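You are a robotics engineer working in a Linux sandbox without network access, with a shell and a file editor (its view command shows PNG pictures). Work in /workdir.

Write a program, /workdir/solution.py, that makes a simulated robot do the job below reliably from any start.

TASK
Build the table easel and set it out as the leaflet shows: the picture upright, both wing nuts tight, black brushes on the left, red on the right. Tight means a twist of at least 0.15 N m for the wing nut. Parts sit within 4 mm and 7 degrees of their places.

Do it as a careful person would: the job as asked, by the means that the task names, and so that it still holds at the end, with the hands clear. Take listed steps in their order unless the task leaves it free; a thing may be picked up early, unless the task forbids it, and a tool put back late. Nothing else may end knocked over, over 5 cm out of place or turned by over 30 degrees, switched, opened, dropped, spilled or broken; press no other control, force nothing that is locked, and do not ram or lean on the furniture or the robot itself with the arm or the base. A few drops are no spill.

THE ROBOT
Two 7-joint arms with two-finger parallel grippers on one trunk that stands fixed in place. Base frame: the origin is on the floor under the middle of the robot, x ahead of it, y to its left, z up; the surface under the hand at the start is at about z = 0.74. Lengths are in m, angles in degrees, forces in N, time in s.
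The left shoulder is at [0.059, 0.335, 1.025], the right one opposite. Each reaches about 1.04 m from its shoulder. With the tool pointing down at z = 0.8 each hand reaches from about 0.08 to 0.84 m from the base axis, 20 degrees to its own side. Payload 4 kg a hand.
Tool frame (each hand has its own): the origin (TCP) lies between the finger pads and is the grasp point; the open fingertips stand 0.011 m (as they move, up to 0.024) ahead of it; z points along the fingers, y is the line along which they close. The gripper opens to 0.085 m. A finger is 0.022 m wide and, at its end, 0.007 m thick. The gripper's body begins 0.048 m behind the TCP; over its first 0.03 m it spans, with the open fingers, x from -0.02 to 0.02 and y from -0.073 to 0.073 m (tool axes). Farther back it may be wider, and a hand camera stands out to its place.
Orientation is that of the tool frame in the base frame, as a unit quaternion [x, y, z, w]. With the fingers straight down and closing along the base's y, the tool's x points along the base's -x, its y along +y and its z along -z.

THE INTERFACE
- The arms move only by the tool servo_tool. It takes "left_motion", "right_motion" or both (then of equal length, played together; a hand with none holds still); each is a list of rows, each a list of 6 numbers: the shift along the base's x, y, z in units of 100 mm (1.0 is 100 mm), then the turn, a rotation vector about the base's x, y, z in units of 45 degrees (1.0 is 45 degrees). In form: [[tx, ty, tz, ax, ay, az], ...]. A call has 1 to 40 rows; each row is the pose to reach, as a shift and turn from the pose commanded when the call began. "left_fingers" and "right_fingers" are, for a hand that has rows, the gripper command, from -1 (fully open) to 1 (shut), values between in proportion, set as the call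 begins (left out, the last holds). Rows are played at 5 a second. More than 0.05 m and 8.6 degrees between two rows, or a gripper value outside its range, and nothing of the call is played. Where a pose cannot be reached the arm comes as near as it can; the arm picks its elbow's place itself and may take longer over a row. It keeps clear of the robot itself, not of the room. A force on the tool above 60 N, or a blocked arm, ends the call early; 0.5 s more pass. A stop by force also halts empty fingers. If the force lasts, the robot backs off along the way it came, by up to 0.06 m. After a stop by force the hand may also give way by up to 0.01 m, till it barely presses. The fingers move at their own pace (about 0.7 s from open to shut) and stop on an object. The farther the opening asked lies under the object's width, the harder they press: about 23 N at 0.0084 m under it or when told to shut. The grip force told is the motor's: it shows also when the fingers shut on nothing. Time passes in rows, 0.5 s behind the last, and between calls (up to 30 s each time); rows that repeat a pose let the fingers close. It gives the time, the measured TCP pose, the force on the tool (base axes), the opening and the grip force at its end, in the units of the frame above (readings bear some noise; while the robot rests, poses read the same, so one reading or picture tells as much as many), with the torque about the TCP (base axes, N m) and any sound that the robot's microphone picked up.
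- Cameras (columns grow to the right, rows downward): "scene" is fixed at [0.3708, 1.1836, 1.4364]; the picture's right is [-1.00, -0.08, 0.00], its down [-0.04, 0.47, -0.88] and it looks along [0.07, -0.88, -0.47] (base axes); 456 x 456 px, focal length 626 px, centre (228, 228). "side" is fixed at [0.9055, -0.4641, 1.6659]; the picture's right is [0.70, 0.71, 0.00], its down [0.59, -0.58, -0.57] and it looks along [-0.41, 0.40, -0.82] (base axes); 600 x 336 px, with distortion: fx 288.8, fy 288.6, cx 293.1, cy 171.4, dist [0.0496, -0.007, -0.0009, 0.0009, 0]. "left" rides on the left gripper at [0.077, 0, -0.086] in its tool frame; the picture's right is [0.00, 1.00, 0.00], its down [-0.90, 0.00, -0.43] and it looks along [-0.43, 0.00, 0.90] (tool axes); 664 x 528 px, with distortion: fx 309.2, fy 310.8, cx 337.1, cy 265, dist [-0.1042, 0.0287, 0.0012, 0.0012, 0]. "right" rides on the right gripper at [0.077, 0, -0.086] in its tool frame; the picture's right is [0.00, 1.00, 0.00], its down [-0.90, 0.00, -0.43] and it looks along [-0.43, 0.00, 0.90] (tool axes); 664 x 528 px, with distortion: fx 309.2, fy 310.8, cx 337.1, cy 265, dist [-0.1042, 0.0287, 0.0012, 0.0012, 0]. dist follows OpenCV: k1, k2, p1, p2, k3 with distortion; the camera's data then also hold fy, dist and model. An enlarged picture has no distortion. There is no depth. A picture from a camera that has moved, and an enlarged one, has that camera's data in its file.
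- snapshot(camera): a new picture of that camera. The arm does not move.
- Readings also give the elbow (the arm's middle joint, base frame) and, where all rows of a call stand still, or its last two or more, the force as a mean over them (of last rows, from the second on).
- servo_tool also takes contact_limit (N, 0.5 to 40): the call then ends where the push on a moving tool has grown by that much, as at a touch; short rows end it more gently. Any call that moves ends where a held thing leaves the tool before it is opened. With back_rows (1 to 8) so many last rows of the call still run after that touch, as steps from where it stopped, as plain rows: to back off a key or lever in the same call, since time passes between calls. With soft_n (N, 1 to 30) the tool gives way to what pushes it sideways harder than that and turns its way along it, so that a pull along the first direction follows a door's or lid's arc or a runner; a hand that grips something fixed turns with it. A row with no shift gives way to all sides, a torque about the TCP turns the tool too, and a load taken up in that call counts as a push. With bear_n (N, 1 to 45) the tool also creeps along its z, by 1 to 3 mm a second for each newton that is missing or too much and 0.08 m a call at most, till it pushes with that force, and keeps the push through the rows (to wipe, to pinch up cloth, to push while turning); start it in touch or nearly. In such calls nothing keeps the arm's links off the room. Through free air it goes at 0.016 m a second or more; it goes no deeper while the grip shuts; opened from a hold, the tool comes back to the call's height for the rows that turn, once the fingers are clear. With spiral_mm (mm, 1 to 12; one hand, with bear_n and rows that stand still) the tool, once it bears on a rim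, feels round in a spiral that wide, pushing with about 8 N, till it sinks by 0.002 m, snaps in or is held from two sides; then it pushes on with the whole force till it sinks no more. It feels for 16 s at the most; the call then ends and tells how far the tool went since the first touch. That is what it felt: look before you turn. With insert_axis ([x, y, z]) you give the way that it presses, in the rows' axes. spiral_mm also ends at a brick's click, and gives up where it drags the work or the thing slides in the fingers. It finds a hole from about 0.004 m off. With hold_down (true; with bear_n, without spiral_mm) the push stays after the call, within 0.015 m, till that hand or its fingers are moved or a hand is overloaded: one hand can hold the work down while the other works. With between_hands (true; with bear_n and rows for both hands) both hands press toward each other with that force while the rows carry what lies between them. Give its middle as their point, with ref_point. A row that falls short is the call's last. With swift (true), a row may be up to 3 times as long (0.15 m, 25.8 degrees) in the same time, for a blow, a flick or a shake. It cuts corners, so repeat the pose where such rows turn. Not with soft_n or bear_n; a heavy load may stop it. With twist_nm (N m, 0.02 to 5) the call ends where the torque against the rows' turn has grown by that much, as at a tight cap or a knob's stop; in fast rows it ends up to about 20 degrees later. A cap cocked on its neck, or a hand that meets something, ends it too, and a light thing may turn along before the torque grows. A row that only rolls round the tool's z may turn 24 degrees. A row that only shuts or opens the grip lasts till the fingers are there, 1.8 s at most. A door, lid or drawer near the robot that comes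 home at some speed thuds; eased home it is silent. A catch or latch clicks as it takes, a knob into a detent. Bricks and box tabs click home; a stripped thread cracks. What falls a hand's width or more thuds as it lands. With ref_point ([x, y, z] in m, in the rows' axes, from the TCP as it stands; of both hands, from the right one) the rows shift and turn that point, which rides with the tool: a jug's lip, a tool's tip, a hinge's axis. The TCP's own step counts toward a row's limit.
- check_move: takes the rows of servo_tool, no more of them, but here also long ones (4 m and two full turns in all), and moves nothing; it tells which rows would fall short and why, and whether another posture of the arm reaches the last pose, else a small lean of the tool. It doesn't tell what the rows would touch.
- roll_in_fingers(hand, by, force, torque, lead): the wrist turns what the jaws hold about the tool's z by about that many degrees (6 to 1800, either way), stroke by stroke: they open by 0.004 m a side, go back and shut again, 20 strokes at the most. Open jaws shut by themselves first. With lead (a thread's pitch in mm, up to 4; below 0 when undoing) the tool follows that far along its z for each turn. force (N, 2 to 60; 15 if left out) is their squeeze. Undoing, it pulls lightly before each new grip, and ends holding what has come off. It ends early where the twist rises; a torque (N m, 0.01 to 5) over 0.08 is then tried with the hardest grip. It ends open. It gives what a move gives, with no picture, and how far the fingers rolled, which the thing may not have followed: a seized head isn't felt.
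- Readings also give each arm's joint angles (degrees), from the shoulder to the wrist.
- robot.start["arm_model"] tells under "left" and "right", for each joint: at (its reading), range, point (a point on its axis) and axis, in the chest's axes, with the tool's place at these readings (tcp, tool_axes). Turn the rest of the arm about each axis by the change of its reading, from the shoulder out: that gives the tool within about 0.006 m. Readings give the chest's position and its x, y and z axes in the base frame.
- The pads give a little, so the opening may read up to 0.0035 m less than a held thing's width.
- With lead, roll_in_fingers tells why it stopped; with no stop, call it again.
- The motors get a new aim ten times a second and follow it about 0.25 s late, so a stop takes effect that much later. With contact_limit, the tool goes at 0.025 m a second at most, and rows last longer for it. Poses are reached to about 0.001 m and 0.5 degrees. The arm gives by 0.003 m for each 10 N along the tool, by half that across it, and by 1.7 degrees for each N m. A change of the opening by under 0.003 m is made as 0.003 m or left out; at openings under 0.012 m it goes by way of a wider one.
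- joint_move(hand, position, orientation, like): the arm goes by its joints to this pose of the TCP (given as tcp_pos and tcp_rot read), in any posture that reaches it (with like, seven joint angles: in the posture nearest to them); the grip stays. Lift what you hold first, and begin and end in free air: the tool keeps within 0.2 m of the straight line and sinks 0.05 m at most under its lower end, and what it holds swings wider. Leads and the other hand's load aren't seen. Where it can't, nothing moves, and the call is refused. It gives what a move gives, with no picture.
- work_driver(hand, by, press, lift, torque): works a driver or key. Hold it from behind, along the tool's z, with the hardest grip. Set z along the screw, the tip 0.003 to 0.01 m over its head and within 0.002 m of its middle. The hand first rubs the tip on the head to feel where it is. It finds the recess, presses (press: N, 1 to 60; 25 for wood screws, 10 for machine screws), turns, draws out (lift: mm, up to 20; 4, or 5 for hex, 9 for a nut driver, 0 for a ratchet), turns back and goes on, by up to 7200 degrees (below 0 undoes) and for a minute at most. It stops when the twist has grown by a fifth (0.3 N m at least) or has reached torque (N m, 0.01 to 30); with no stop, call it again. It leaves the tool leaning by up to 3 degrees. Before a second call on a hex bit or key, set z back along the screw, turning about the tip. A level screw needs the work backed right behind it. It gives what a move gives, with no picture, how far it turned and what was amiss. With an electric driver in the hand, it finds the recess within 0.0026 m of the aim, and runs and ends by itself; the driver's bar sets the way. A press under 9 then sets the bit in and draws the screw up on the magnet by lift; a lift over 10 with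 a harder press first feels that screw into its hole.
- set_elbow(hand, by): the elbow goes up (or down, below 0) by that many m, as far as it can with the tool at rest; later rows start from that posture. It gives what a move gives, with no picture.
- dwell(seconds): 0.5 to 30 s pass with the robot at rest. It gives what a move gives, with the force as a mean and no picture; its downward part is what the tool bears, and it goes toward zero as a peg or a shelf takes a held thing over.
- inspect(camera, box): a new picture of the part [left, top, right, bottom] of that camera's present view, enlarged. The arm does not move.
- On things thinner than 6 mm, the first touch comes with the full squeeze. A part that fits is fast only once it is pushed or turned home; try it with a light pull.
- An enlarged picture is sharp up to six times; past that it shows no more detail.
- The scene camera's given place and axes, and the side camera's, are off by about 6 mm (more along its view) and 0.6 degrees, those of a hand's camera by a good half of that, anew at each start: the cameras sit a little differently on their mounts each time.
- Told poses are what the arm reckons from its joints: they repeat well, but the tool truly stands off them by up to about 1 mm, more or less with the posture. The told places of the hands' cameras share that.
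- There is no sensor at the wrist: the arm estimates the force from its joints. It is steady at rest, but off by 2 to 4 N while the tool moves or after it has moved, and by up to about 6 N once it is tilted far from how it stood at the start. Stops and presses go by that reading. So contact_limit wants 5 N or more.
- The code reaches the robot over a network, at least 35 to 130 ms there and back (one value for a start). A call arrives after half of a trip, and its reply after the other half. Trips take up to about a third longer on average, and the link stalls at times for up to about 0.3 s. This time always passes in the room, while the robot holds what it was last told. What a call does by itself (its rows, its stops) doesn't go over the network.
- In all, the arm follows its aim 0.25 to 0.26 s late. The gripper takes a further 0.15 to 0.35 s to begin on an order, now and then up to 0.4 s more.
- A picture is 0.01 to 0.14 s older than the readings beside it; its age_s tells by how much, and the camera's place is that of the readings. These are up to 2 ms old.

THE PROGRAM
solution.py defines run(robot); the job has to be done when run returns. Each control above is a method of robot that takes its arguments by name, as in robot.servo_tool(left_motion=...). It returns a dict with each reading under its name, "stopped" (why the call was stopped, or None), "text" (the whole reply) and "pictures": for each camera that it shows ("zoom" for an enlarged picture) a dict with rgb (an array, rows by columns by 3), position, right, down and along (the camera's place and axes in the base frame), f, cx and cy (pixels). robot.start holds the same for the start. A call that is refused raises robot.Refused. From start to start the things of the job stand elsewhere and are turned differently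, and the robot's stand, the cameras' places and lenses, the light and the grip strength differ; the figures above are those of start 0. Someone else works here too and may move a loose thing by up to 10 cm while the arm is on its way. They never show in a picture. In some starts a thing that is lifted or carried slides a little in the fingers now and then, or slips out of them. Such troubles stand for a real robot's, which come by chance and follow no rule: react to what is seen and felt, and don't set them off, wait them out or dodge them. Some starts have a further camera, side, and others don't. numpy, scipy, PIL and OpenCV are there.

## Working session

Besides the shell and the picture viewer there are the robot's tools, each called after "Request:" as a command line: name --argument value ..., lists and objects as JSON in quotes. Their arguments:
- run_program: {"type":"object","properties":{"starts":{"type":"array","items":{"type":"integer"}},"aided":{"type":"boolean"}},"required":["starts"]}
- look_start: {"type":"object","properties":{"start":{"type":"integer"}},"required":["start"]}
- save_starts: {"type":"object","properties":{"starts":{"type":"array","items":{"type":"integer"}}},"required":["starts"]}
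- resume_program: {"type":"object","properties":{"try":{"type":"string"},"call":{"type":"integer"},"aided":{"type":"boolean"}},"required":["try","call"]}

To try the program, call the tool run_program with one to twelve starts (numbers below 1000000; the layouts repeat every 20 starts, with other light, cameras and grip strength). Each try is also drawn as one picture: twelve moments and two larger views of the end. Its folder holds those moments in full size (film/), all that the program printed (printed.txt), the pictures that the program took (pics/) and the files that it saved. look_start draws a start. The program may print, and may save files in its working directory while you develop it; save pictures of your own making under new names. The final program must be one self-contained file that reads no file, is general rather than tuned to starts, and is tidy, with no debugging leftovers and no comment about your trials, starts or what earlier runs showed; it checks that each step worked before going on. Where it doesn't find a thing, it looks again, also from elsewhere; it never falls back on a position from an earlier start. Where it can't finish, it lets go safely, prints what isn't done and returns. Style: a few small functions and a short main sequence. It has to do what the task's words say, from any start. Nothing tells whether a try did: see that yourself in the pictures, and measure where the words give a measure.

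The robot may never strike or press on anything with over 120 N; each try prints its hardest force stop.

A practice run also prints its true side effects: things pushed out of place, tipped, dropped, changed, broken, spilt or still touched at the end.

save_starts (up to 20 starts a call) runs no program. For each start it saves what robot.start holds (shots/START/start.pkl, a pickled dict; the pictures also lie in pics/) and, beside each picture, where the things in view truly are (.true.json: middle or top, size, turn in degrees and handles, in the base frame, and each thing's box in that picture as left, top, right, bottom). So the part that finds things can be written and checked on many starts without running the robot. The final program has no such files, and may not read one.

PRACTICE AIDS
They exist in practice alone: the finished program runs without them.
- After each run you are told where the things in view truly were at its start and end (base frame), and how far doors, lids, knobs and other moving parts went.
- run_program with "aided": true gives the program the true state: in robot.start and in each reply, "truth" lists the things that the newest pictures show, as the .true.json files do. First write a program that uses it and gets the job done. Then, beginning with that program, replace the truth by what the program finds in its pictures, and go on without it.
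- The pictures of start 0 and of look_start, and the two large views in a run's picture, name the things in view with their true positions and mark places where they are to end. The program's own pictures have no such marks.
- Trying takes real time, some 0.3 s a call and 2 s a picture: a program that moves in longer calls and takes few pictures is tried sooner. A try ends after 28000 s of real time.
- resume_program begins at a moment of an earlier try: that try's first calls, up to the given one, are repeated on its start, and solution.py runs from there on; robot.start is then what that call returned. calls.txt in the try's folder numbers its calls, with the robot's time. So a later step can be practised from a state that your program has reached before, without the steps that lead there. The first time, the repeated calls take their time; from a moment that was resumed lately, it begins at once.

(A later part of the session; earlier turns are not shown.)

```bash
cd /workdir && cat dev/d_parts.py dev/e_hand.py
```

```text
# ----------------------------------------------------------------------------------------------
# The kit, in mm. Each part's frame has x away from the robot, y to the left and z up as it is laid out.
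# ----------------------------------------------------------------------------------------------
TABLE = 0.74
SIDES = {'right': -1, 'left': 1}
SOCKETS = shift(0.0572, 0, 0.055) @ ry(11)      # the top of the leaning block, in the base's frame
FOOT = SOCKETS @ shift(z=-0.030)                # midway between the feet of the uprights
STUD = shift(z=0.226)                           # the tip of an upright's screw
CAMERA = shift(0.077, 0, -0.086) @ turn([-19.93, -19.93, 88.4])
FULL_OPENING = 0.0853
TIPS = [0, 1, 5, 6]                             # which of the gripper's boxes are the fingers' ends


def at(x=0.0, y=0.0, z=0.0):
    """A shift given in mm."""
    return shift(x * MM, y * MM, z * MM)


def base_shape():
    shape = Shape(8).block((-100, -150, 0), (100, 150, 18.4)).block((-21, -85, -40), (21, 85, 0), SOCKETS)
    for side in (-1, 1):
        shape.square(0, 60 * side, 0, 18.6, SOCKETS)
        shape.block((0, 128.2 * side - 14, 18), (90, 128.2 * side + 14, 53.6))
        shape.ring(18, 128.2 * side, 53.6, 5.4, count=12).ring(72, 128.2 * side, 53.6, 5.4, count=12)
        shape.ring(-62.2, 112.2 * side, 27.8, 22.7).ring(-62.2, 112.2 * side, 27.8, 26)
        for yaw in range(0, 360, 45):
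            shape.solid((23.5, -9, 18), (24.5, 9, 27.5), at(-62.2, 112.2 * side) @ rz(yaw))
        for low, high in (((24, 20), (28, 56)), ((-28, 20), (-24, 56)), ((-28, 56), (28, 60))):
            shape.block((*low, 18.4), (*high, 24), at(-64.2) @ rz(90 - 90 * side), foot=True)
    return shape


def tray_shape(front, holder_x, holder_size):
    shape = Shape(10).solid((front, -115, 0), (front + 300, 115, 6))
    for inset in (0, 5):
        x0, x1, y = front + inset, front + 300 - inset, 115 - inset
        shape.outline([(x0, -y, 9.6), (x1, -y, 9.6), (x1, y, 9.6), (x0, y, 9.6)])
    for x in (front, front + 295):
        shape.solid((x, -115, 0), (x + 5, 115, 10))
    for y in (-115, 110):
        shape.solid((front, y, 0), (front + 300, y + 5, 10))
    width, length, height = holder_size
    return shape.block((holder_x - width / 2, -length / 2, 6), (holder_x + width / 2, length / 2, height))


def wood_tray_shape():
    shape = tray_shape(-165, 108, (32.8, 168, 32.5))
    for x in (40, 62):
        shape.solid((x, -62, 6), (x + 8, -38, 25.5)).solid((x, 38, 6), (x + 8, 62, 25.5))
    for y in (-35, 35):
        shape.solid((-81, y - 5, 6), (-45, y + 5, 14)).solid((-136, y - 5, 6), (-120, y + 5, 13))
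    return shape


def small_tray_shape():
    shape = tray_shape(-156, 117, (30, 200, 37.5))
    for y in (25, 75):
        shape.solid((-60, y - 7, 6), (-36, y + 7, 23)).solid((-65, -y - 4, 6), (-57, -y + 4, 14))
    return shape


def stud_shape(count):
    """The screw on top of an upright, about its tip."""
    shape = Shape().ring(0, 0, 0, 2.05, count=count).ring(0, 0, -1, 2.95, count=count, soft=True)
    return shape.rod((0, 0, -10), (0, 0, -1.5), 2.95, count=count // 2).solid((-1.4, -1.4, -21), (1.4, 1.4, 0))


def upright_shape():
    shape = Shape(8).block((-9, -9, 0), (9, 9, 201), foot=True).solid((-7, -7, 201), (7, 7, 205))
    shape.outline([(-7, -7, 205), (7, -7, 205), (7, 7, 205), (-7, 7, 205)])
    for side in (rz(0), rz(90), rz(180), rz(270)):
        shape.edge((9, -9, 0), (9, 9, 0), X, frame=side, count=8)
    return shape.ring(0, 0, 0, 3.1, frame=at(-9, 0, 50) @ ry(-90), count=12).include(stud_shape(8), STUD)


def peg_shape():
    shape = Shape().rod((-13, 0, 0), (-1, 0, 0), 7).rod((5, 0, 0), (22, 0, 0), 3).solid((-16, -5, -5), (0, 5, 5))
    shape.ring(0, 0, -0.2, 7, frame=ry(90), soft=True).ring(0, 0, 15.45, 6.6, frame=ry(-90), soft=True)
    return shape.ring(0, 0, 25.2, 2.5, frame=ry(90), count=16, soft=True).solid((0, -2, -2), (25, 2, 2))


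def slider_shape(length, thickness, lip):
    """The ledge or the clamp bar: a slat with two square holes and a lip along its front."""
    shape = Shape(6).block((-24, -length / 2, 0), (24, length / 2, thickness), foot=True)
    shape.block((-24, -length / 2, lip[0]), (-20, length / 2, lip[1]))
    return shape.square(7, 60, thickness, 19.2).square(7, -60, thickness, 19.2)


def rail_shape():
    return Shape(6).block((-12, -80, 0), (12, 80, 10), foot=True).ring(0, 60, 10, 3.66).ring(0, -60, 10, 3.66)


def nut_shape():
    shape = Shape(2).rod((0, 0, 1), (0, 0, 8), 7.1, count=5).solid((-4.5, -4.5, 0), (4.5, 4.5, 9))
    shape.ring(0, 0, 0, 7.1, face=-Z, wall=True).ring(0, 0, 0, 3.2, face=-Z, count=12)
    shape.ring(0, 0, 9.1, 7.15, wall=True).ring(0, 0, 9.1, 3.25, count=12)
    wing = np.array([(7.7, 2), (13.2, 4.8), (16, 15), (15.1, 17), (12.8, 17.9), (10, 18), (8.2, 16.3), (5.6, 8.8)])
    for side in (rz(0), rz(180)):
        shape.solid((-1.7, 8.5, 6), (1.7, 13.5, 17), side)
        for a, b in zip(wing, wing[1:]):
            count, out = int(np.ceil(np.linalg.norm(b - a) / 1.6)), unit(np.cross((0, *(b - a)), X))
            shape.edge((1.7, *a), (1.7, *b), X, out, side, count).edge((-1.7, *a), (-1.7, *b), -X, out, side, count)
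    return shape


def pot_shape():
    shape = Shape().ring(0, 0, 42, 22, count=36, wall=True).ring(0, 0, 42, 19, count=36).rod((0, 0, 4), (0, 0, 38), 22)
    shape.ring(0, 0, 0.3, 22, face=-Z, count=24, wall=True)
    for yaw in (0, 45, 90, 135):
        shape.solid((-20, -8.4, 0), (20, 8.4, 41), rz(yaw))
    return shape


def brush_shape():
    shape = Shape().rod((0, 0, 5), (0, 0, 35), 4.0, 4.46, count=8).rod((0, 0, 35), (0, 0, 60), 4.46, 4.8, count=6)
    shape.rod((0, 0, 60), (0, 0, 85), 4.8, 5.3, count=6).rod((0, 0, 85), (0, 0, 110), 5.3, 4.9, count=6)
    shape.ring(0, 0, 110.5, 5, face=None, count=24).ring(0, 0, 138.5, 4.3, face=None, count=24)
    return shape.ring(0, 0, 0.3, 2.6, face=-Z, count=16, wall=True).solid((-3, -3, 3), (3, 3, 168)).solid((-1.5, -1.5, 0), (1.5, 1.5, 3))


SHAPES = {
    'base': base_shape(), 'wood tray': wood_tray_shape(), 'small tray': small_tray_shape(),
    'upright': upright_shape(), 'peg': peg_shape(), 'ledge': slider_shape(190, 16, (16, 23)),
    'picture': Shape(6).block((-6, -74, 0), (6, 74, 105), foot=True), 'clamp bar': slider_shape(170, 14.2, (-7, 0)),
    'head rail': rail_shape(), 'washer': Shape().ring(0, 0, 2, 9, count=32).ring(0, 0, 2, 3.4).solid((-6, -6, 0), (6, 6, 2)),
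    'nut': nut_shape(), 'palette': Shape(5).block((-23, -55, 0), (23, 55, 16), foot=True), 'pot': pot_shape(),
    'brush': brush_shape(),
}

# Where the parts are packed, in their tray's frame.
PACKED = {
    'wood tray': [('upright', at(108, -60, 6)), ('upright', at(108, 60, 6)), ('ledge', at(0, 0, 6)),
                  ('picture', at(55, 0, 6)), ('clamp bar', at(-65, 0, 14.4)), ('head rail', at(-128, 0, 13))],
    'small tray': [('peg', at(-62, 75, 21)), ('peg', at(-62, 25, 21)), ('washer', at(-61, -25, 15)),
                   ('washer', at(-61, -75, 15)), ('palette', at(0, 0, 6))]
                  + [('brush', at(117, y, 6)) for y in (75, 25, -25, -75)],
}

# The ways in which a loose part may lie, the handiest first: its middle over the origin and its length along y.
RESTS = {
    'upright': [at(0, 113, 9) @ rx(90) @ rz(roll) for roll in (-90, 0, 180, 90)],
    'peg': [at(0, -4.5, 7) @ rz(90), at(z=16) @ ry(-90)],
    'ledge': [at(), at(-11, 0, 24) @ ry(90), at(11, 0, 24) @ ry(-90), at(z=19.5) @ ry(171)],
    'picture': [at(), at(-52.5, 0, 6) @ ry(90), at(52.5, 0, 6) @ ry(-90)],
    'clamp bar': [at(z=3.7) @ ry(9), at(-4, 0, 24) @ ry(90), at(4, 0, 24) @ ry(-90), at(z=14.2) @ ry(180)],
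    'head rail': [at(), at(-5, 0, 12) @ ry(90)],
    'washer': [at()],
    'nut': [at()] + [at(-9, 0, 7) @ ry(90) @ rz(roll) for roll in (-19, 19)] + [at(-7, 0, 11.4) @ ry(124)],
    'palette': [at(), at(-8, 0, 23) @ ry(90), at(z=16) @ ry(180)],
    'pot': [at(), at(-21, 0, 22) @ ry(90)],
    'brush': [at(0, 84, 5) @ rx(90)],
}
ON_STUD = ('washer', 'nut')
LOOSE = ('pot', 'nut')                                  # the parts that come unpacked, two of each
CHANCE = {'nut': 0.12, 'peg': 0.12, 'washer': 0.12}     # the support that any jumble of edges may add to a small part
LEANS = {'upright': 30, 'peg': 30, 'ledge': 10, 'clamp bar': 10, 'head rail': 20, 'nut': 28, 'palette': 10, 'pot': 15, 'brush': 20}
FOOTPRINTS = {'upright': (18, 226), 'peg': (14, 40), 'ledge': (48, 190), 'picture': (105, 148), 'clamp bar': (48, 170),
              'head rail': (24, 160), 'washer': (18, 18), 'nut': (26, 26), 'palette': (46, 110), 'pot': (44, 44),
              'brush': (10, 168)}

# The logarithms of red over green and of green over blue.
CHROMAS = {'nut': (0.16, 0.5), 'pot': (-0.42, -0.22), 'clamp bar': (0.34, 0.22), 'peg': (0.34, 0.22),
           'upright': (0.28, 0.42), 'ledge': (0.28, 0.42), 'head rail': (0.28, 0.42)}


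def finger_tip(opening):
    """How far the fingertips stand ahead of the TCP, in mm."""
    return np.sqrt(57 ** 2 - (opening / MM / 2 - 5) ** 2) - 32.7


@functools.lru_cache(maxsize=None)
def gripper_boxes(opening):
    """The gripper, its camera and the wrist in the tool's frame."""
    half, tip, shape = opening / MM / 2, finger_tip(opening), Shape()
    lean = np.degrees(np.arcsin((half - 5) / 57))
    for side in (rz(0), rz(180)):
        shape.solid((-11, half, tip - 38), (11, half + 7.3, tip), side)
        shape.solid((-8, half + 7, tip - 38), (8, half + 13.5, tip - 5), side)
        shape.solid((-14, half + 3, tip - 58), (14, half + 31, tip - 39), side)
        shape.solid((-19.5, -6, -6), (19.5, 6, 62), side @ at(0, 12.7, -77) @ rx(-lean))
        shape.solid((-14, -7, -48), (14, 8, 0), side @ at(0, half + 26, tip - 49) @ rx(36 - 0.85 * lean))
    shape.solid((-20, -37, -92), (20, 37, -48)).solid((-55, -20, -128), (-20, 20, -78)).solid((63, -22, -122), (100, 22, -80))
    shape.solid((-38, -38, -150), (38, 38, -90)).solid((-45, -45, -345), (45, 45, -150))
    return shape.solid((45, -47, -185), (75, 47, -150)).boxes


def pad_shape(opening):
    half, tip = opening / MM / 2, finger_tip(opening)
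    shape = Shape(4)
    for side in (rz(0), rz(180)):
        shape.block((-11.3, half, tip - 37), (11.3, half + 7.1, tip - 0.2), side, foot=True)
    return shape


# ----------------------------------------------------------------------------------------------
# The hands and what stands around them
# ----------------------------------------------------------------------------------------------
ROOM = 0.018        # the least gap to things on a way through the air
SLIDE = 0.015       # and that much more under a load, which may slide in the fingers


class Trouble(Exception):
    """A step did not work."""


class Lost(Trouble):
    """A part is not where it was thought to be."""

    def __init__(self, part):
        super().__init__(f'the {part.kind} is not where it was')
        self.part = part


class Missing(Trouble):
    """A part is nowhere to be seen."""


class Part:
    def __init__(self, kind, pose):
        self.kind, self.pose, self.shape = kind, pose, SHAPES[kind]
        self.seat = None        # once it is built in, its place in the base's frame
        self.fast = False       # whether it has been checked there
        self.lay = pose         # where it was last at rest
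        self.colour = None
        self.failed = []        # grips that did not work on it

    @property
    def middle(self):
        corners = corners_of(self.shape.boxes)
        return carry(self.pose, (corners.min(axis=0) + corners.max(axis=0)) / 2)

    @property
    def boxes(self):
        return self.pose @ self.shape.boxes


class Bench:
    """All that is known of the table."""

    def __init__(self, robot):
        self.parts, self.lost = [], []
        self.finds = []                     # the kinds and places of what searches have turned up
        self.strays = np.zeros((0, 6))      # points in the scans, with their colours, that no part accounts for
        self.clutter = NO_BOXES
        self.table = Shape().solid((0, -1000, 640), (1300, 1000, 740)).boxes
        self.hands = {side: Hand(robot, side, self) for side in SIDES}

    def add(self, part):
        self.parts.append(part)
        self.note(self.strays)

    def all(self, kind):
        return [part for part in self.parts if part.kind == kind]

    @property
    def base(self):
        return self.all('base')[0]

    def seated(self, seat):
        return next((part for part in self.parts if np.array_equal(part.seat, seat)), None)

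    @property
    def built(self):
        """The base, the uprights on it, and then the other parts that are in their seats."""
        seated = [part for part in self.parts if part.seat is not None]
        return [self.base] + sorted(seated, key=lambda part: part.kind != 'upright')

    def screens(self, *but):
        """The boxes of the parts that are at rest, which may hide things from a camera."""
        but += tuple(hand.load for hand in self.hands.values())
        return np.concatenate([NO_BOXES] + [part.boxes for part in self.parts if part not in but])

    def things(self, *but):
        return np.concatenate([self.screens(*but), self.table, self.clutter])

    def obstacles(self, hand):
        return np.concatenate([self.things(), hand.other.boxes()])

    def floor(self, points, *but):
        """The height of whatever would bear a thing laid down at each of the points."""
        heights = np.full(len(points), TABLE)
        for box in self.screens(*but):
            top = box[2, 3] + np.abs(box[2, :3]).max()
            if top < TABLE + 0.065:
                heights[(distance_to([box], np.c_[points[:, :2], np.full(len(points), box[2, 3])]) < MM) & (heights < top)] = top
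        return heights

    def distances(self, points):
        """How far each point lies from the nearest part, the trays' bare floors aside."""
        return distance_to([box for part in self.parts for box in part.boxes[part.kind in PACKED:]], points[:, :3])

    def note(self, points):
        """Keeps the points that no part accounts for, and makes columns to keep clear of where they crowd."""
        distances = self.distances(points)
        self.strays, points = points[distances > 0.005], points[distances > 0.025]
        if self.parts:
            points = points[distance_to([self.base.boxes[0] @ np.diag([1, 1, 30, 1])], points[:, :3]) > 0.01]
        voxels, counts = np.unique(np.floor((points[:, :3] - TABLE * Z) / 0.015), axis=0, return_counts=True)
        heights = {(x, y): z for x, y, z in voxels[counts > 30] if z > 0}
        self.clutter = np.array([at(15 * x + 7.5, 15 * y + 7.5, TABLE / MM) @ np.diag([0.0075, 0.0075, 0.015 * (z + 1), 1])
                                 for (x, y), z in heights.items()]).reshape(-1, 4, 4)

    def tops(self, *but):
        """Points on the things that are tall enough to be in a forearm's way."""
        corners = corners_of(self.things(*but))
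        return np.unique(np.round(corners[corners[:, 2] > TABLE + 0.15] / 0.03), axis=0) * 0.03


class Hand:
    """One arm with its gripper and camera. pose is where the tool is meant to be, felt where it reads."""

    def __init__(self, robot, side, bench):
        self.robot, self.side, self.bench = robot, side, bench
        self.chain = Chain(robot.start, side)
        self.mount, self.bias = np.zeros(6), np.eye(4)
        self.lens = View(robot.start['pictures'][side], self.mount)
        self.load = None                        # the part in the fingers
        self.hold = self.taken = None           # its pose in the tool's frame: now, and as it was taken
        self.width = 0.0                        # the opening as it was taken
        self.misses = 0                         # how often it has failed to put its load in
        self.read(robot.start)
        self.pose = self.felt

    @property
    def other(self):
        return self.bench.hands['left' if self.side == 'right' else 'right']

    @property
    def felt(self):
        return self.told @ self.bias

    def boxes(self):
        """The gripper in the base frame."""
        return self.felt @ gripper_boxes(round(self.opening, 3))

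    def read(self, reply):
        self.told = shift(*reply[self.side + '_tcp_pos'])
        self.told[:3, :3] = Rotation.from_quat(reply[self.side + '_tcp_rot']).as_matrix()
        self.joints = np.array(reply[self.side + '_joint angles'], float)
        self.force = np.array(reply[self.side + '_ft_force'], float)
        self.torque = np.array(reply[self.side + '_ft_torque'], float)
        self.opening = reply[self.side + '_opening']
        if self.load:
            self.load.pose = self.felt @ self.hold
            if self.opening < self.width - 3.5 * MM or 'left the tool' in (reply['stopped'] or ''):
                part, self.load, self.pose = self.load, None, self.felt
                raise Lost(part)

    def pick_up(self, part, hold):
        self.load, self.hold, self.taken, self.width, self.misses = part, hold, hold, self.opening, 0

    @property
    def grip(self):
        """The grip that the hand has on its load."""
        return types.SimpleNamespace(pose=inv(self.hold), width=self.width, open=self.width + 9 * MM, blind=False)

    def let_go(self):
        self.load = None
        self.fingers(self.width + 9 * MM)

    def back_off(self, distance):
        """Draws the fingers back along themselves."""
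        start = self.felt if apart(self.pose, self.felt)[0] > 3 * MM else self.pose
        self.follow(line(start, start @ shift(z=-0.015), 0.005) + line(start @ shift(z=-0.015), start @ shift(z=-distance), 0.015))
        self.pose = self.felt

    def follow(self, poses, **options):
        """Plays one row for each pose. Gives the reason if it was stopped."""
        for first in range(0, len(poses), 40):
            some = poses[first:first + 40]
            rows = [[*(place_of(pose) - place_of(self.pose)) * 10, *turn_of(pose @ inv(self.pose)) / 45] for pose in some]
            try:
                reply = self.robot.servo_tool(**{self.side + '_motion': np.round(rows, 6).tolist()}, **options)
            except self.robot.Refused as refusal:
                raise Trouble(str(refusal)) from refusal
            self.read(reply)
            astray = reply['stopped'] or 'bear_n' in options or 'soft_n' in options
            self.pose = self.felt if astray else some[-1]
            if reply['stopped']:
                return reply['stopped']
        return None

    def go(self, *poses, step=0.025, **options):
        return self.follow(path_through([self.pose, *poses], step)[1:] + [poses[-1]], **options)

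    def aim(self, pose):
        """Goes to a pose nearby, and then makes up for what the arm is off by."""
        for _ in range(3):
            self.go(pose, step=0.004)
            if apart(self.felt, pose)[0] < 0.6 * MM:
                break
            self.settle()

    def creep(self, pose, way, step, limit):
        """Goes along the way to the pose, unless it is held up twice on end by limit N. Gives the way that is left."""
        left, stalls = (place_of(pose) - place_of(self.felt)) @ way, 0
        for _ in range(12):
            stop = self.go(moved(pose, -max(left - 1.5 * MM, 0) * way), pose, step=step, contact_limit=limit)
            before, left = left, (place_of(pose) - place_of(self.felt)) @ way
            stalls = stalls + 1 if left > before - 1.2 * MM else 0
            trace('  creep', left * 1000, stop and 'stop', self.force)
            if not stop or left < 1.2 * MM or stalls > 1:
                break
        return left

    def fingers(self, opening):
        command = float(np.clip(1 - 2 * opening / FULL_OPENING, -1, 1))
        self.follow([self.pose], **{self.side + '_fingers': command})

    def look(self, points=None):
        """A new picture from this hand's camera, enlarged about the points if they fill little of it."""
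        box = None
        if points is not None:
            self.lens.told = self.felt @ CAMERA
            pixels = self.lens.project(points)
            middle, half = (pixels.max(axis=0) + pixels.min(axis=0)) / 2, np.ptp(pixels, axis=0) / 2 + 12
            half = np.array(self.lens.size) / 2 * max(0.2, *(2 * half / self.lens.size))
            if half[0] < 0.4 * self.lens.size[0]:
                middle = np.clip(middle, half, self.lens.size - half)
                box = [int(value) for value in (*middle - half, *middle + half)]
        if box:
            picture = self.robot.inspect(camera=self.side, box=box)['pictures']['zoom']
        else:
            picture = self.robot.snapshot(camera=self.side)['pictures'][self.side]
        view = View(picture, self.mount)
        self.bias = inv(self.told) @ view.told @ inv(CAMERA)
        self.settle()
        view.screens = np.concatenate([self.boxes()[:11], self.other.boxes()])
        if self.load:
            self.load.pose = self.felt @ self.hold
        return view

    def look_past_load(self, points=None):
        """Like look, for fitting other things than the load."""
        view = self.look(points)
        if self.load:
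            view.screens = np.concatenate([view.screens, self.load.boxes])
        return view

    def settle(self):
        """With the tool in free air, brings the pose that it is meant to have nearer to the one that it has."""
        distance, angle = apart(self.pose, self.felt)
        self.pose = self.felt if distance > 2 * MM or angle > 0.8 else line(self.pose, self.felt, distance / 3.5 + 1e-9)[0]

    def travel(self, goal, then=(), short=False):
        """Takes the tool to the goal by a clear way, in a posture that lets it go on through the poses in then.

        With short it stays in free air, before the last straight piece."""
        for ahead in (None, 0.42, 0.55):
            if ahead:
                self.rise_to(ahead, 0.25 * SIDES[self.side], 1.12)
            route = self.best_route(goal, then)
            if route:
                return self.drive(*route[:2], route[2][:1] if short else route[2])
        raise Trouble('there is no clear way for the arm')

    def drive(self, leave, posture, arrive):
        """Servoes through some poses, swings to the posture if there is one, and servoes through the others."""
        if posture is None:
            stop = self.follow(leave + arrive + arrive[-1:])
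        else:
            stop = self.follow(leave) or self.swing(posture) or self.go(arrive[0]) or self.follow(arrive[1:] + arrive[-1:])
        if stop or apart(self.felt, arrive[-1])[0] > max(6 * MM, self.gap_finder()(self.felt) * 2):
            self.pose = self.felt
            trace('short', arrive[-1], self.felt, self.joints, posture)
            raise Trouble(stop or 'the arm fell short')
        self.settle()

    def best_route(self, goal, then=()):
        """The first route that is about as good as can be, else the best of them, else None."""
        self.mind_surroundings()
        wanted = self.chain.postures_for([goal, *then], self.joints)
        if not wanted:
            raise Trouble('the arm cannot reach there')
        best = np.inf, None
        for cost, route in itertools.islice(self.routes(goal, then, wanted), 60):
            best = min(best, (cost, route), key=lambda option: option[0])
            if best[0] < wanted[0][0] + 0.6:
                break
        return best[1]

    def routes(self, goal, then, wanted):
        """Clear routes to the goal with their costs, the shortest first."""
        chain, gap = self.chain, self.gap_finder(SLIDE)
        limit = max(BEARABLE, chain.strain(self.joints[None])[0] + 1)
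        onward = path_through([goal, *then], 0.1, 20)
        outs = [(out, *chain.track(self.joints, line(self.pose, out, 0.03), limit)) for out in self.ways_out(self.pose)]
        pairs = itertools.product([out[:2] for out in outs if np.isfinite(out[2][0])], self.ways_out(goal))
        for (out, start), back in sorted(pairs, key=lambda pair: length_of([self.pose, pair[0][0], pair[1], goal])):
            leave = [] if out is self.pose else line(self.pose, out, 0.02) + [out]
            arrive = [back] if back is goal else [back] + line(back, goal, 0.02)
            if all(gap(pose) > ROOM for pose in line(out, back, 0.015, 4)):
                end, strain = chain.track(start, line(out, back, 0.04) + arrive, limit)
                cost = 0.02 * strain[0] + chain.track(end, onward)[1][0]
                yield cost, (leave + line(out, back, 0.04), None, arrive)
            for cost, posture in wanted:
                end, strain = chain.track(posture, line(goal, back, 0.03))
                postures = np.linspace(start[0], end[0], int(np.abs(end - start).max() / 2) + 2)
                if max(strain[0], *chain.strain(postures)) < limit and all(gap(pose) > ROOM for pose in chain.forward(postures)[0]):
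                    yield cost + 0.02 * strain[0] + 0.3, (leave, end[0], arrive)

    def mind_surroundings(self):
        self.chain.avoid = np.concatenate([self.other.chain.column, self.other.chain.limbs(self.other.joints)[0]])
        self.chain.tops = self.bench.tops()

    def gap_finder(self, slid=0.0):
        """A function that tells how near to things the gripper and its load, if it slid down, come with the tool at a pose."""
        gripper, obstacles = gripper_boxes(round(self.opening, 3)), self.bench.obstacles(self)
        load = self.hold @ self.load.shape.boxes if self.load else NO_BOXES
        return lambda pose: clearance(np.concatenate([pose @ gripper, pose @ load, moved(pose, -slid * Z) @ load]), obstacles, ROOM + MM)

    def ways_out(self, pose):
        """Poses in free air that the tool gets to in a straight line without coming nearer to anything."""
        gap, air = self.gap_finder(), self.gap_finder(SLIDE)
        least, found = min(gap(pose) - 1.5 * MM, 0.011), [pose] * bool(air(pose) > ROOM)
        for way in unit([Z, Z - X, Z - 0.2 * X, Z - pose[:3, 2], -pose[:3, 2], Z + 0.3 * Y, Z - 0.3 * Y]):
            for step in range(1, 27):
                out = moved(pose, 0.01 * step * way)
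                if gap(out) < least:
                    break
                if step in (4, 8, 15, 26) and air(out) > ROOM and all(apart(out, other)[0] > 0.035 for other in found):
                    found.append(out)
        return found

    def swing(self, posture):
        """Moves the joints straight to the posture, a piece at a time."""
        for step in np.linspace(self.joints, posture, int(np.abs(posture - self.joints).max() / 50) + 2)[1:]:
            pose = self.chain.forward(step)[0][0]
            try:
                reply = self.robot.joint_move(hand=self.side, position=place_of(pose).tolist(), like=step.tolist(),
                                              orientation=Rotation.from_matrix(pose[:3, :3]).as_quat().tolist())
            except self.robot.Refused as refusal:
                trace('refused', refusal, self.joints, step)
                return str(refusal)
            self.read(reply)
            self.pose = self.felt
            if reply['stopped']:
                return reply['stopped']
        return None

    def travel_to_easiest(self, goals, flaw=lambda goal: 0):
        """Goes to one of the goals; the earlier ones in the list are the better."""
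        self.mind_surroundings()
        gap = self.gap_finder(SLIDE)
        goals = [goal for goal in goals if gap(goal) > ROOM]
        costs = [self.chain.effort([goal], self.joints) + 0.03 * rank + 3 * flaw(goal) for rank, goal in enumerate(goals)]
        for rank in np.argsort(costs)[:min(5, np.isfinite(costs).sum())]:
            route = self.best_route(goals[rank])
            if route:
                return self.drive(*route)
        raise Trouble('there is no room for the hand')

    @property
    def yaw(self):
        return yaw_of(self.pose @ ry(180))

    def go_and_look(self, target, distance, yaws=None, leans=(10, 25, -10, 40), points=None, unlike=None):
        """A view of the target from about that distance, the wrist leant toward the shoulder, unlike another view."""
        yaws = self.yaw + np.array([0, 35, -35, 80, -80, 180]) if yaws is None else yaws
        axis = unit(np.cross(Z, self.chain.points[1] - target))
        eye = place_of(CAMERA) + distance * unit((-0.26, 0, 0.97))
        goals = [shift(*target) @ turn(axis * lean) @ pointing(yaw, 0) @ shift(*-eye) for lean in leans for yaw in yaws]
        things = self.bench.screens()
        eyes = [place_of(goal @ CAMERA) for goal in goals]
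        self.travel_to_easiest([goal for goal, eye in zip(goals, eyes)
                                if not (unlike and np.linalg.norm(eye - place_of(unlike.pose)) < 0.35 * distance)],
                               lambda goal: hidden(place_of(goal @ CAMERA), around(shift(*target + 0.015 * Z), 0.012), things).mean())
        return self.look_past_load(points)

    def scan(self):
        """Three views, each a small step from the first."""
        camera, views = self.pose @ CAMERA, [self.look()]
        for step in (shift(x=0.04), shift(y=0.04)):
            self.travel(camera @ step @ inv(CAMERA))
            views.append(self.look())
        return views

    def rise_to(self, x, y, z):
        """Goes to that place, pointing down."""
        self.travel_to_easiest([shift(x, y, z) @ pointing(self.yaw + more, 0) for more in (0, 25, -25, 60, -60)])

    def park(self):
        """Takes the hand out of the other's way."""
        place = np.array([0.38, 0.45 * SIDES[self.side], 1.1])
        if np.linalg.norm(place_of(self.pose) - place) > 0.03:
            self.rise_to(*place)
```

```bash
cd /workdir && cat dev/f_survey.py dev/h_seeing.py
```

```text
# ----------------------------------------------------------------------------------------------
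# Finding things
# ----------------------------------------------------------------------------------------------
SURE = 0.64         # the least support with which a part counts as seen
PLAIN = 0.75        # and with which there is no need to look further
CELL = 0.002
CELLS = np.stack(np.meshgrid(np.arange(0.1, 1.05, CELL), np.arange(-0.8, 0.8, CELL), [0.0], indexing='ij'), -1)[:, :, 0]


def top_view(view, height):
    """The view's colours at the cells of a level plane, the table's grey as 1, and which cells it shows."""
    points = CELLS + height * Z
    pixels = view.project(points)
    colours = view.sample(view.rgb, pixels).astype(np.float32) + 4
    shown = view.inside(pixels) & ~hidden_cells(view, height, view.screens)
    return colours / view.grey, shown


def hidden_cells(view, height, boxes):
    """The cells of a level plane that the boxes hide from the view."""
    eye, mask = place_of(view.pose), np.zeros(CELLS.shape[:2], np.uint8)
    for corners in corners_of(boxes).reshape(-1, 8, 3):
        if height < corners[:, 2].max() and corners[:, 2].min() < eye[2]:
            cast = eye + (corners - eye) * (eye[2] - height) / np.clip(eye[2] - corners[:, 2:], 0.005, eye[2] - height)
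            cv2.fillConvexPoly(mask, cv2.convexHull(np.round((cast - CELLS[0, 0])[:, 1::-1] / CELL).astype(np.int32)), 1)
    return mask > 0


def is_wood(colours):
    return colours[..., 0] > 1.28 * colours[..., 2]


def is_felt(colours):
    return (colours[..., 1] > 1.05 * colours[..., 0]) & (colours[..., 1] > 0.95 * colours[..., 2]) & (colours[..., 0] < 0.6)


def vote(views, height, test):
    """For each cell, the share of the views that show it which find the test true."""
    tops = [top_view(view, height) for view in views]
    return sum(shown & test(colours) for colours, shown in tops) / np.maximum(1, sum(shown for _, shown in tops))


def rectangles(votes, size, band, yaws, count):
    """Where rectangles lie that have the votes in a band inside their outline and none outside, the best first."""
    offsets = np.stack(np.meshgrid(*[np.arange(-110, 111) * CELL] * 2, [0.0], indexing='ij'), -1)[:, :, 0]
    scores = []
    for yaw in yaws:
        over = (np.abs(carry(rz(-yaw), offsets))[..., :2] - np.array(size) / 2).max(axis=2)
        inner, border = (over < 0) & (over > -band), (over >= 0) & (over < 0.014)
        kernel = inner / inner.sum() - border / border.sum()
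        scores.append(cv2.filter2D(np.float32(votes), -1, kernel, borderType=cv2.BORDER_CONSTANT))
    best, turns, found = np.max(scores, axis=0), np.argmax(scores, axis=0), []
    while len(found) < count and best.max() > 0.02:
        cell = np.unravel_index(best.argmax(), best.shape)
        found.append(shift(*CELLS[cell] + TABLE * Z) @ rz(yaws[turns[cell]]))
        trace('  rectangle', found[-1], best.max())
        best[np.linalg.norm(CELLS - CELLS[cell], axis=2) < max(0.025, 0.4 * max(size))] = 0
    return found


def locate(views, shape, guess, reach, turning, screens=NO_BOXES):
    """A shape that lies flat within reach mm and turning degrees of the guess: its pose and the views' support."""
    step = max(1.0, reach / 8)
    pose, _ = search(views, shape, guess, grid((reach, step), (reach, step), None, None, None, (turning, step * 0.6)), step, screens)
    return refine(views, shape, pose, (step * 2, step * 2, 0.3, 0.05, 0.05, step), (step + 1, 2, 1, 0.7), screens)


def find_base(bench, views):
    """The base is the wooden rectangle that has its edges."""
    guesses = rectangles(vote(views, 0.76, is_wood), (0.2, 0.3), 0.1, range(-40, 41, 2), 3)
    changes = grid((21, 3), (21, 3), None, None, None, (4, 2))
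    fits = [search([view], SHAPES['base'], guess, changes, 3) for guess in guesses for view in views]
    if not fits:
        raise Trouble('the base was not found')
    trace('bases', np.array([fit[1] for fit in fits]))
    bench.parts.append(Part('base', max(fits, key=lambda fit: fit[1])[0]))


def calibrate(hand):
    """Finds how the hand's camera sits on its mount, from its fingers and from views of the base all round."""
    base, views, places = hand.bench.base, [], []
    first, way = hand.yaw, np.sign(hand.joints[6])
    for yaw, distance, leans in ((140, 0.32, (10, 25, -5)), (80, 0.26, (30, 15, 0)), (20, 0.3, (15, 30, 0))):
        views.append(hand.go_and_look(carry(base.pose, (0, 0, 0.03)), distance, first + way * (yaw + np.array([0, 25])), leans))
        pose, _ = search(views[-1:], base.shape, base.pose, grid((22, 2), (22, 2), (8, 8), None, None, (3, 1.5)), 2)
        places.append(place_of(refine(views[-1:], base.shape, pose, (4, 4, 8, 0.3, 0.3, 2), (4, 3, 2, 1))[0]))
    terms = np.concatenate([np.c_[np.eye(3)[:, :2], -view.pose[:3, :3]] for view in views])
    solution = np.linalg.lstsq(terms, np.concatenate(places - base.pose[2, 3] * Z), rcond=None)[0]
    hand.mount[:3] += solution[2:] / MM
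    guess = shift(*solution[:2], base.pose[2, 3]) @ rz(yaw_of(pose))
    base.pose, support = refine(views, base.shape, guess, (3, 3, 0.3, 0.02, 0.02, 2), (3, 2, 1.5, 1, 0.7),
                                fingers=pad_shape(hand.opening))
    trace('calibrate', hand.side, hand.mount, base.pose, support)
    if support < 0.5:
        raise Trouble('the base does not look as it should')
    return views


def find_tray(bench, hand, kind, middle, views):
    """The tray on that hand's side of the base, and the parts packed in it."""
    beside = (CELLS[..., 1] - bench.base.pose[1, 3]) * SIDES[hand.side] > 0.2
    full = Shape().include(SHAPES[kind], np.eye(4))
    for name, place in PACKED[kind]:
        full.include(SHAPES[name], place)
    for guess in rectangles(vote(views, 0.748, is_felt) * beside, (0.26, 0.22), 0.02, range(-40, 41, 2), 2):
        view = hand.go_and_look(place_of(guess), 0.42)
        guesses = candidates([view], full, guess @ at(-middle), grid((78, 3), (15, 3), None, None, None, (4, 2)), 2.5, count=5)
        pose, support = max((locate([view], full, pose, 6, 2) for pose, _ in guesses), key=lambda fit: fit[1])
        trace(kind, pose, support)
        if support > 0.5:
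            bench.parts += [Part(kind, pose)] + [Part(name, pose @ place) for name, place in PACKED[kind]]
            return view
    raise Trouble(f'the {kind} was not found')


def points_of(scans):
    """The points that the scans show on and above the table."""
    points = np.concatenate([stereo(views[0], *others) for views in scans for others in (views[1:], views[:0:-1])])
    return points[((points[:, :3] > (0.14, -0.8, TABLE - 0.012)) & (points[:, :3] < (1.05, 0.8, 1.05))).all(axis=1)]


def chroma_match(kind, colours):
    """From 0 to 1, how well each colour suits the kind of part."""
    if kind not in CHROMAS:
        return np.ones(len(colours))
    return np.exp(-0.5 * ((-np.diff(np.log(colours)) - CHROMAS[kind]) ** 2).sum(axis=1) / 0.13 ** 2)


def leads(bench, kind, points, near, count):
    """Places where points of the part's colour make a patch of about its size, with nothing tall on it."""
    def tally(weights):
        cells = [np.append(values, values[-1] + CELL) - CELL / 2 for values in (CELLS[:, 0, 0], CELLS[0, :, 1])]
        return np.histogram2d(points[:, 0], points[:, 1], cells, weights=weights)[0]
    low = points[:, 2] < TABLE + 0.075
    weights = low * np.clip(bench.distances(points) / 0.012 - 0.25, 0, 1) ** 2 * (0.06 + chroma_match(kind, points[:, 3:]))
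    votes = np.minimum(cv2.GaussianBlur(tally(weights), (0, 0), 1.5), 1)
    votes /= 1 + 3 * cv2.blur(tally(~low * 1.0), (35, 35)) + (np.linalg.norm((CELLS - near)[..., :2], axis=2) / 0.5) ** 2
    width, length = FOOTPRINTS[kind]
    return rectangles(votes, np.array([width + 8, length + 8]) * MM, 0.02, range(0, 180, 6 if length > 100 else 45), count)


def bedded(bench, frame, length):
    """The frame raised and sloped so that a thing of that length along its y lies on whatever is there."""
    steps = np.linspace(-0.5, 0.5, 30) * length * MM
    heights = bench.floor(carry(frame, np.outer(steps, Y))) - frame[2, 3]
    slopes = (heights[15:, None] - heights[:15]) / (steps[15:, None] - steps[:15])
    middles = heights[:15] - slopes * steps[:15]
    return frame @ shift(z=middles.max()) @ rx(np.degrees(np.arctan(slopes.flat[middles.argmax()])))


def recognise(bench, kind, lead, views):
    """The pose in which the part, lying in any way about the lead, suits the views best, and their support."""
    shape, screens, length = SHAPES[kind], bench.screens(), FOOTPRINTS[kind][1]
    if length > 100:
        frames = [bedded(bench, lead, length) @ rz(yaw) for yaw in (0, 180)]
        changes, blur = grid((14, 2), (34, 2), None, None, None, (8, 2)), 2.0
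    else:
        floors = np.unique(np.round(bench.floor(around(lead, 0.012)), 3))
        frames = [moved(lead, (floor - TABLE) * Z) @ rz(yaw) for floor in floors for yaw in range(0, 360, 15)]
        changes, blur = grid((13.5, 1.5), (13.5, 1.5)), 1.3
    guesses = [(*search(views[:1], shape, frame @ rest, inv(rest) @ changes @ rest, blur, screens), index)
               for index, rest in enumerate(RESTS[kind]) for frame in frames]
    guesses = [guess for index in range(len(RESTS[kind]))
               for guess in sorted(guesses, key=lambda guess: -guess[1] * (guess[2] == index))[:3]]
    spread = np.repeat((3, min(10, 400 / length)), 3)
    fits = [refine(views, shape, guess[0], spread, (4, 3, 2, 1.5, 1, 0.7), screens) for guess in guesses]
    return max(((pose, credit(bench, kind, pose, views)) for pose, _ in sorted(fits, key=lambda fit: -fit[1])[:2]),
               key=lambda fit: fit[1])


def credit(bench, kind, pose, views):
    """The support for a part at the pose, each view by itself, less where it has the wrong colour or has misled before."""
    shape, screens, supports, colours = SHAPES[kind], bench.screens(), [], []
    for view in views:
        pixels = view.project(carry(pose, view.contour(shape, pose, screens)[0]))
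        if len(pixels) > 24:
            inner = view.sample(view.rgb, 0.85 * pixels + 0.15 * pixels.mean(axis=0))
            colours.append(chroma_match(kind, (inner + 4.0) / view.grey).mean())
            supports.append(refine([view], shape, pose, np.repeat((1, 100 / FOOTPRINTS[kind][1]), 3), (1.5, 1, 0.7), screens)[1])
    trace('recognise', kind, pose, np.array(supports), np.array(colours), clearance(pose @ shape.boxes, np.concatenate([screens, bench.table])) * 1000)
    if not supports or clearance(pose @ shape.boxes, np.concatenate([screens, bench.table])) < -4 * MM:
        return 0.0
    misled = sum(other == kind and np.linalg.norm(place - place_of(pose)) < 0.02 for other, place in bench.finds)
    return np.mean(supports) - CHANCE.get(kind, 0) - 0.1 * (max(colours) < 0.08) - 0.03 * min(misled, 3)


def nearest_hand(bench, place):
    hand = bench.hands['left' if place[1] > 0 else 'right']
    hand.other.park()
    hand.fingers(FULL_OPENING)
    return hand


def examine(bench, kind, lead):
    """Looks closely at a lead from two sides. Gives the pose that suits the part best there, and its support."""
    hand, radius = nearest_hand(bench, place_of(lead)), FOOTPRINTS[kind][1] * MM / 2 + 0.02
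    views = [hand.go_and_look(place_of(lead), 0.27 + radius / 2, points=around(lead, radius))]
    views.append(hand.go_and_look(place_of(lead), 0.27 + radius / 2, points=around(lead, radius), unlike=views[0]))
    return recognise(bench, kind, lead, views)


def find(bench, kind, near, points=None, scans=13):
    """Finds a part that the bench does not know of: among the points, else in new scans ever farther from near."""
    places = [np.array([x, y, TABLE]) for x in (0.35, 0.55, 0.75) for y in (-0.5, -0.2, 0.1, 0.4)]
    places = [near] + sorted(places, key=lambda place: np.linalg.norm(place - near))
    tried, best = [], (None, SURE)
    for place in [None] * (points is not None) + places[:scans]:
        with contextlib.suppress(Trouble):
            if place is not None:
                hand = nearest_hand(bench, place)
                hand.go_and_look(place, 0.4)
                points = points_of([hand.scan()])
            for lead in leads(bench, kind, points, near, 4):
                if best[1] < PLAIN and sum(apart(lead, other)[0] < 0.015 for other in tried) < 2:
                    tried.append(lead)
                    best = max(best, examine(bench, kind, lead), key=lambda fit: fit[1])
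        if best[0] is not None:
            bench.finds.append((kind, place_of(best[0])))
            return best[0]
    raise Missing(f'the {kind} was not found')


def survey(bench, aside):
    """Finds all the parts, and whatever else stands about, with the hands that far out to the sides."""
    scans, bench.parts = [], []
    for side, hand in bench.hands.items():
        hand.other.park()
        hand.mount[:] = 0
        for ahead, tilt in ((0.35, 0), (0.57, 12)):
            hand.travel_to_easiest([shift(ahead, aside * SIDES[side], 1.15) @ pointing(yaw, tilt) for yaw in (0, -15, 15)])
            scans.append(hand.scan())
    bench.note(points_of(scans))
    views = [views[0] for views in scans]
    find_base(bench, views)
    for side, kind, middle in (('left', 'wood tray', -35), ('right', 'small tray', -23)):
        bench.hands[side].other.park()
        views += calibrate(bench.hands[side])
        views.append(find_tray(bench, bench.hands[side], kind, middle, views))
        check_packed(bench, kind, views[-1])
    bench.note(points_of(scans))
    for kind in sorted(2 * LOOSE, reverse=True):
        with contextlib.suppress(Missing):
            bench.add(Part(kind, find(bench, kind, place_of(bench.all('small tray')[0].pose), bench.strays, scans=0)))


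def find_kit(bench):
    """Surveys the table, and again from other places if that fails."""
    for aside in (0.24, 0.14, 0.34):
        try:
            return survey(bench, aside)
        except Trouble as trouble:
            trace('SURVEY', trouble)
            failure = trouble
    raise failure


def check_packed(bench, kind, view):
    """Keeps those of a tray's parts that the view shows in their places."""
    for part in bench.parts[-len(PACKED[kind]):]:
        pose, support = refine([view], part.shape, part.pose, (2, 2, 0.4, 0.4, 0.4, 1.5), screens=bench.screens(part))
        trace('packed', part.kind, inv(part.pose) @ pose, support)
        if part.kind == 'brush':
            colour = np.median(view.sample(view.rgb, view.project(carry(part.pose, np.outer(np.arange(50, 105, 5) * MM, Z)))), axis=0)
            part.colour = 'red' if colour[0] > 1.4 * colour[1] + 10 else 'black'
            trace(part.colour, colour)
        if support < 0.3:
            bench.parts.remove(part)


# ----------------------------------------------------------------------------------------------
# Keeping track of the parts by eye
# ----------------------------------------------------------------------------------------------
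def shape_of(parts, frame, radius=np.inf):
    """The parts as one shape about the frame, with their edges near it."""
    shape = Shape()
    for part in parts:
        shape.include(part.shape, inv(frame) @ part.pose)
    return shape.within(radius)


def see_group(bench, views, parts, frame, spread, changes=None, radius=np.inf):
    """Corrects the poses of parts that are one body, from their edges near the frame. Gives the views' support."""
    shape, screens = shape_of(parts, frame, radius), bench.screens(*parts)
    if changes is None:
        pose, support = refine(views, shape, frame, spread, screens=screens)
    else:
        pose, support = relocate(views, shape, frame, spread, changes, screens)
    trace('  group', parts[0].kind, len(parts), radius, inv(frame) @ pose, support)
    for part in parts if support > 0.3 else ():
        part.pose = pose @ inv(frame) @ part.pose
    return support


def see_lying(bench, part, view):
    """Corrects the pose of a part that lies about where it was last seen. Gives the view's support."""
    turning = min(15, 600 / FOOTPRINTS[part.kind][1])
    return see_group(bench, [view], [part], shift(*part.middle), (2, 2, 1, 0.4, 0.4, turning / 2),
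                     grid((7, 1), (7, 1), None, None, None, (turning, turning / 3)))


def see_held(hand):
    """Looks at the load and corrects how it sits in the fingers. Tells whether it has slid."""
    corners = corners_of(hand.load.boxes)
    view = hand.look(np.r_[corners, corners - 0.02 * Z, around(hand.felt, 0.015)])
    pads, screens = hand.felt @ at(z=12), hand.bench.screens()
    shape, spread = Shape().include(hand.load.shape, at(z=-12) @ hand.taken), (1.2, 0.3, 1.2, 0.3, 1, 0.3)
    down = -pads[2, :3] * (1, 0, 1)
    slides = np.array([at(*down * way) @ ry(angle) for way in range(-8, 36) for angle in range(-12, 13, 2)])
    pose, support = relocate([view], shape, pads, spread, slides, screens)
    if support < 0.65:
        pose, support = relocate([view], shape, pose, spread, grid((14, 2), None, (14, 2), None, (45, 2.5)), screens)
    trace('held', hand.load.kind, inv(pads) @ pose, support)
    hand.hold = inv(hand.felt) @ pose @ at(z=-12) @ hand.taken
    hand.load.pose = hand.felt @ hand.hold
    distance, angle = apart(pads, pose)
    if distance > 4 * MM or angle > 4:
        trace('SLID')
        hand.taken = hand.hold
    return hand.taken is hand.hold


def see_easel(bench, *views):
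    """Corrects the pose of the base and of the uprights, which lean in their sockets. Gives the views' support."""
    base = bench.base
    level = shift(*base.pose[:2, 3], (base.pose[2, 3] + TABLE) / 2) @ rz(yaw_of(base.pose)) @ inv(base.pose)
    for part in bench.built:
        part.pose = level @ part.pose
    support = see_group(bench, views, bench.built, base.pose, (2, 2, 1, 0.4, 0.4, 0.7))
    for reach, enough in ((6, 0.7), (24, 0.45)):
        if support < enough:
            support = see_group(bench, views, bench.built, base.pose, (2, 2, 1, 0.4, 0.4, 0.7),
                                grid((reach, reach / 8), (reach, reach / 8), None, None, None, (reach / 3, reach / 12)))
    rack = [part for part in bench.built[1:] if support > 0.3 and (part.kind == 'upright' or is_on_uprights(part.seat))]
    if any(part.kind == 'head rail' for part in rack):
        see_group(bench, views, rack, base.pose @ FOOT, (0.4, 0.4, 0.3, 0.4, 0.6, 0.6),
                  grid(None, None, None, (1.2, 0.3), (1.8, 0.3), (2, 1)))
        return support
    rests = [inv(seat_of(bench, part.seat)) @ part.pose for part in rack[2:]]
    for part in rack[:2]:
        socket = base.pose @ part.seat
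        lean = turn(np.degrees(np.cross(Z, carry(inv(socket) @ part.pose, 0.2 * Z) / 0.2)))
        guess = socket @ lean @ rz(yaw_of(inv(socket) @ part.pose))
        pose, seen = relocate(views, part.shape, guess, (0.4, 0.4, 0.3, 0.6, 0.6, 0.5),
                              grid(None, None, None, (1.8, 0.3), (1.8, 0.3)), bench.screens(part))
        part.pose = pose if seen > 0.58 else guess
        trace('  upright', inv(socket) @ pose, seen)
    for part, rest in zip(rack[2:], rests):
        part.pose = seat_of(bench, part.seat) @ rest
    return support


def upright_at(bench, seat):
    return min(bench.all('upright'), key=lambda part: abs(part.seat[1, 3] - seat[1, 3]))


def see_stud(bench, view, seat):
    """Corrects the pose of the upright under the seat from the tip of its screw, which has play in the head rail."""
    upright = upright_at(bench, seat)
    shape, tip = stud_shape(24), upright.pose @ STUD
    guess = search([view], shape, tip, grid((3, 0.25), (3, 0.25)), 0.3)[0]
    pose, support = refine([view], shape, guess, (1, 1, 0.1, 0, 0, 0), (0.6, 0.4, 0.3))
    trace('  stud', inv(tip) @ pose, support)
    if support > 0.5:
        upright.pose = pose @ inv(STUD)


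def is_on_uprights(seat):
    local = carry(inv(FOOT), place_of(seat))
    return abs(local[0]) < 0.02 and local[2] > 0.03


def seat_of(bench, seat):
    """Where a seat of the base's frame is now. Those on the uprights lean with the nearest one, or with both."""
    uprights = [part for part in bench.all('upright') if part.seat is not None and part.seat[1, 3] * seat[1, 3] > -1e-4]
    if not is_on_uprights(seat):
        return bench.base.pose @ seat
    tops = [carry(part.pose, 0.2 * Z) for part in sorted(uprights, key=lambda part: part.seat[1, 3])]
    up = unit(sum(part.pose[:3, 2] for part in uprights))
    ahead = unit(np.cross(tops[1] - tops[0] if len(tops) == 2 else bench.base.pose[:3, 1], up))
    rack = shift(*np.mean([place_of(part.pose) for part in uprights], axis=0))
    rack[:3, :3] = np.c_[ahead, np.cross(up, ahead), up]
    return rack @ shift(y=-np.mean([part.seat[1, 3] for part in uprights])) @ inv(FOOT) @ seat


def view_of(bench, part, unlike=None):
    """A close view of where the part is thought to be."""
    hand, corners = nearest_hand(bench, part.middle), corners_of(part.boxes)
    return hand.go_and_look(part.middle, 0.27 + np.ptp(corners, axis=0).max() / 2, unlike=unlike,
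                            points=np.r_[corners, around(shift(*part.middle), 0.07)])


def is_near(pose, other):
    distance, angle = apart(pose, other)
    return distance < 3.2 * MM and angle < 4


def plainly_sits(bench, part, view):
    """Tells whether one view leaves no doubt that the part is in its seat."""
    see_easel(bench, view)
    pose, support = refine([view], part.shape, part.pose, np.full(6, 1.5), screens=bench.screens(part))
    trace('seated', part.kind, inv(part.pose) @ pose, support)
    return support > 0.78 and is_near(pose, part.pose)


def is_at_seat(bench, part):
    """Looks from two sides whether the part is at its seat. One that stands askew and can be lifted counts as loose again."""
    views = [view_of(bench, part)]
    views.append(view_of(bench, part, views[0]))
    see_easel(bench, *views)
    changes = {'nut': grid(None, None, (6, 2), None, None, (90, 7.5)), 'picture': grid((4, 2), (12, 2))}
    pose, support = relocate(views, part.shape, part.pose, np.full(6, 1.5),
                             changes.get(part.kind, grid((10, 2), (10, 2), (6, 3))), bench.screens(part))
    trace('seated2', part.kind, inv(part.pose) @ pose, support)
    if support > SURE and part.kind in ('picture', 'palette', 'pot') and not is_near(pose, part.pose):
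        part.pose, part.lay, part.seat = pose, pose, None
    elif support > SURE and part.kind == 'nut':
        part.pose = pose
    return support > SURE


def look_across(hand):
    """Has a free hand look at the uprights, which the other's load may hide from its own camera."""
    with contextlib.suppress(Trouble):
        hand.fingers(FULL_OPENING)
        see_easel(hand.bench, hand.go_and_look(carry(hand.bench.base.pose @ FOOT, 0.17 * Z), 0.33, leans=(45, 55, 30, 65)))
    hand.park()


def find_easel(hand):
    """Looks at the whole easel, and searches for it if it has been moved."""
    bench, base = hand.bench, hand.bench.base
    view = hand.go_and_look(carry(base.pose, (0, 0, 0.05)), 0.42)
    if see_easel(bench, view) < 0.5:
        guess = search([view], base.shape, base.pose, grid((110, 4), (110, 4), None, None, None, (30, 3)), 4)[0]
        change = locate([view], base.shape, guess, 6, 3)[0] @ inv(base.pose)
        for part in bench.built:
            part.pose = change @ part.pose
        if see_easel(bench, view) < 0.4:
            raise Trouble('the easel is not to be seen')
```

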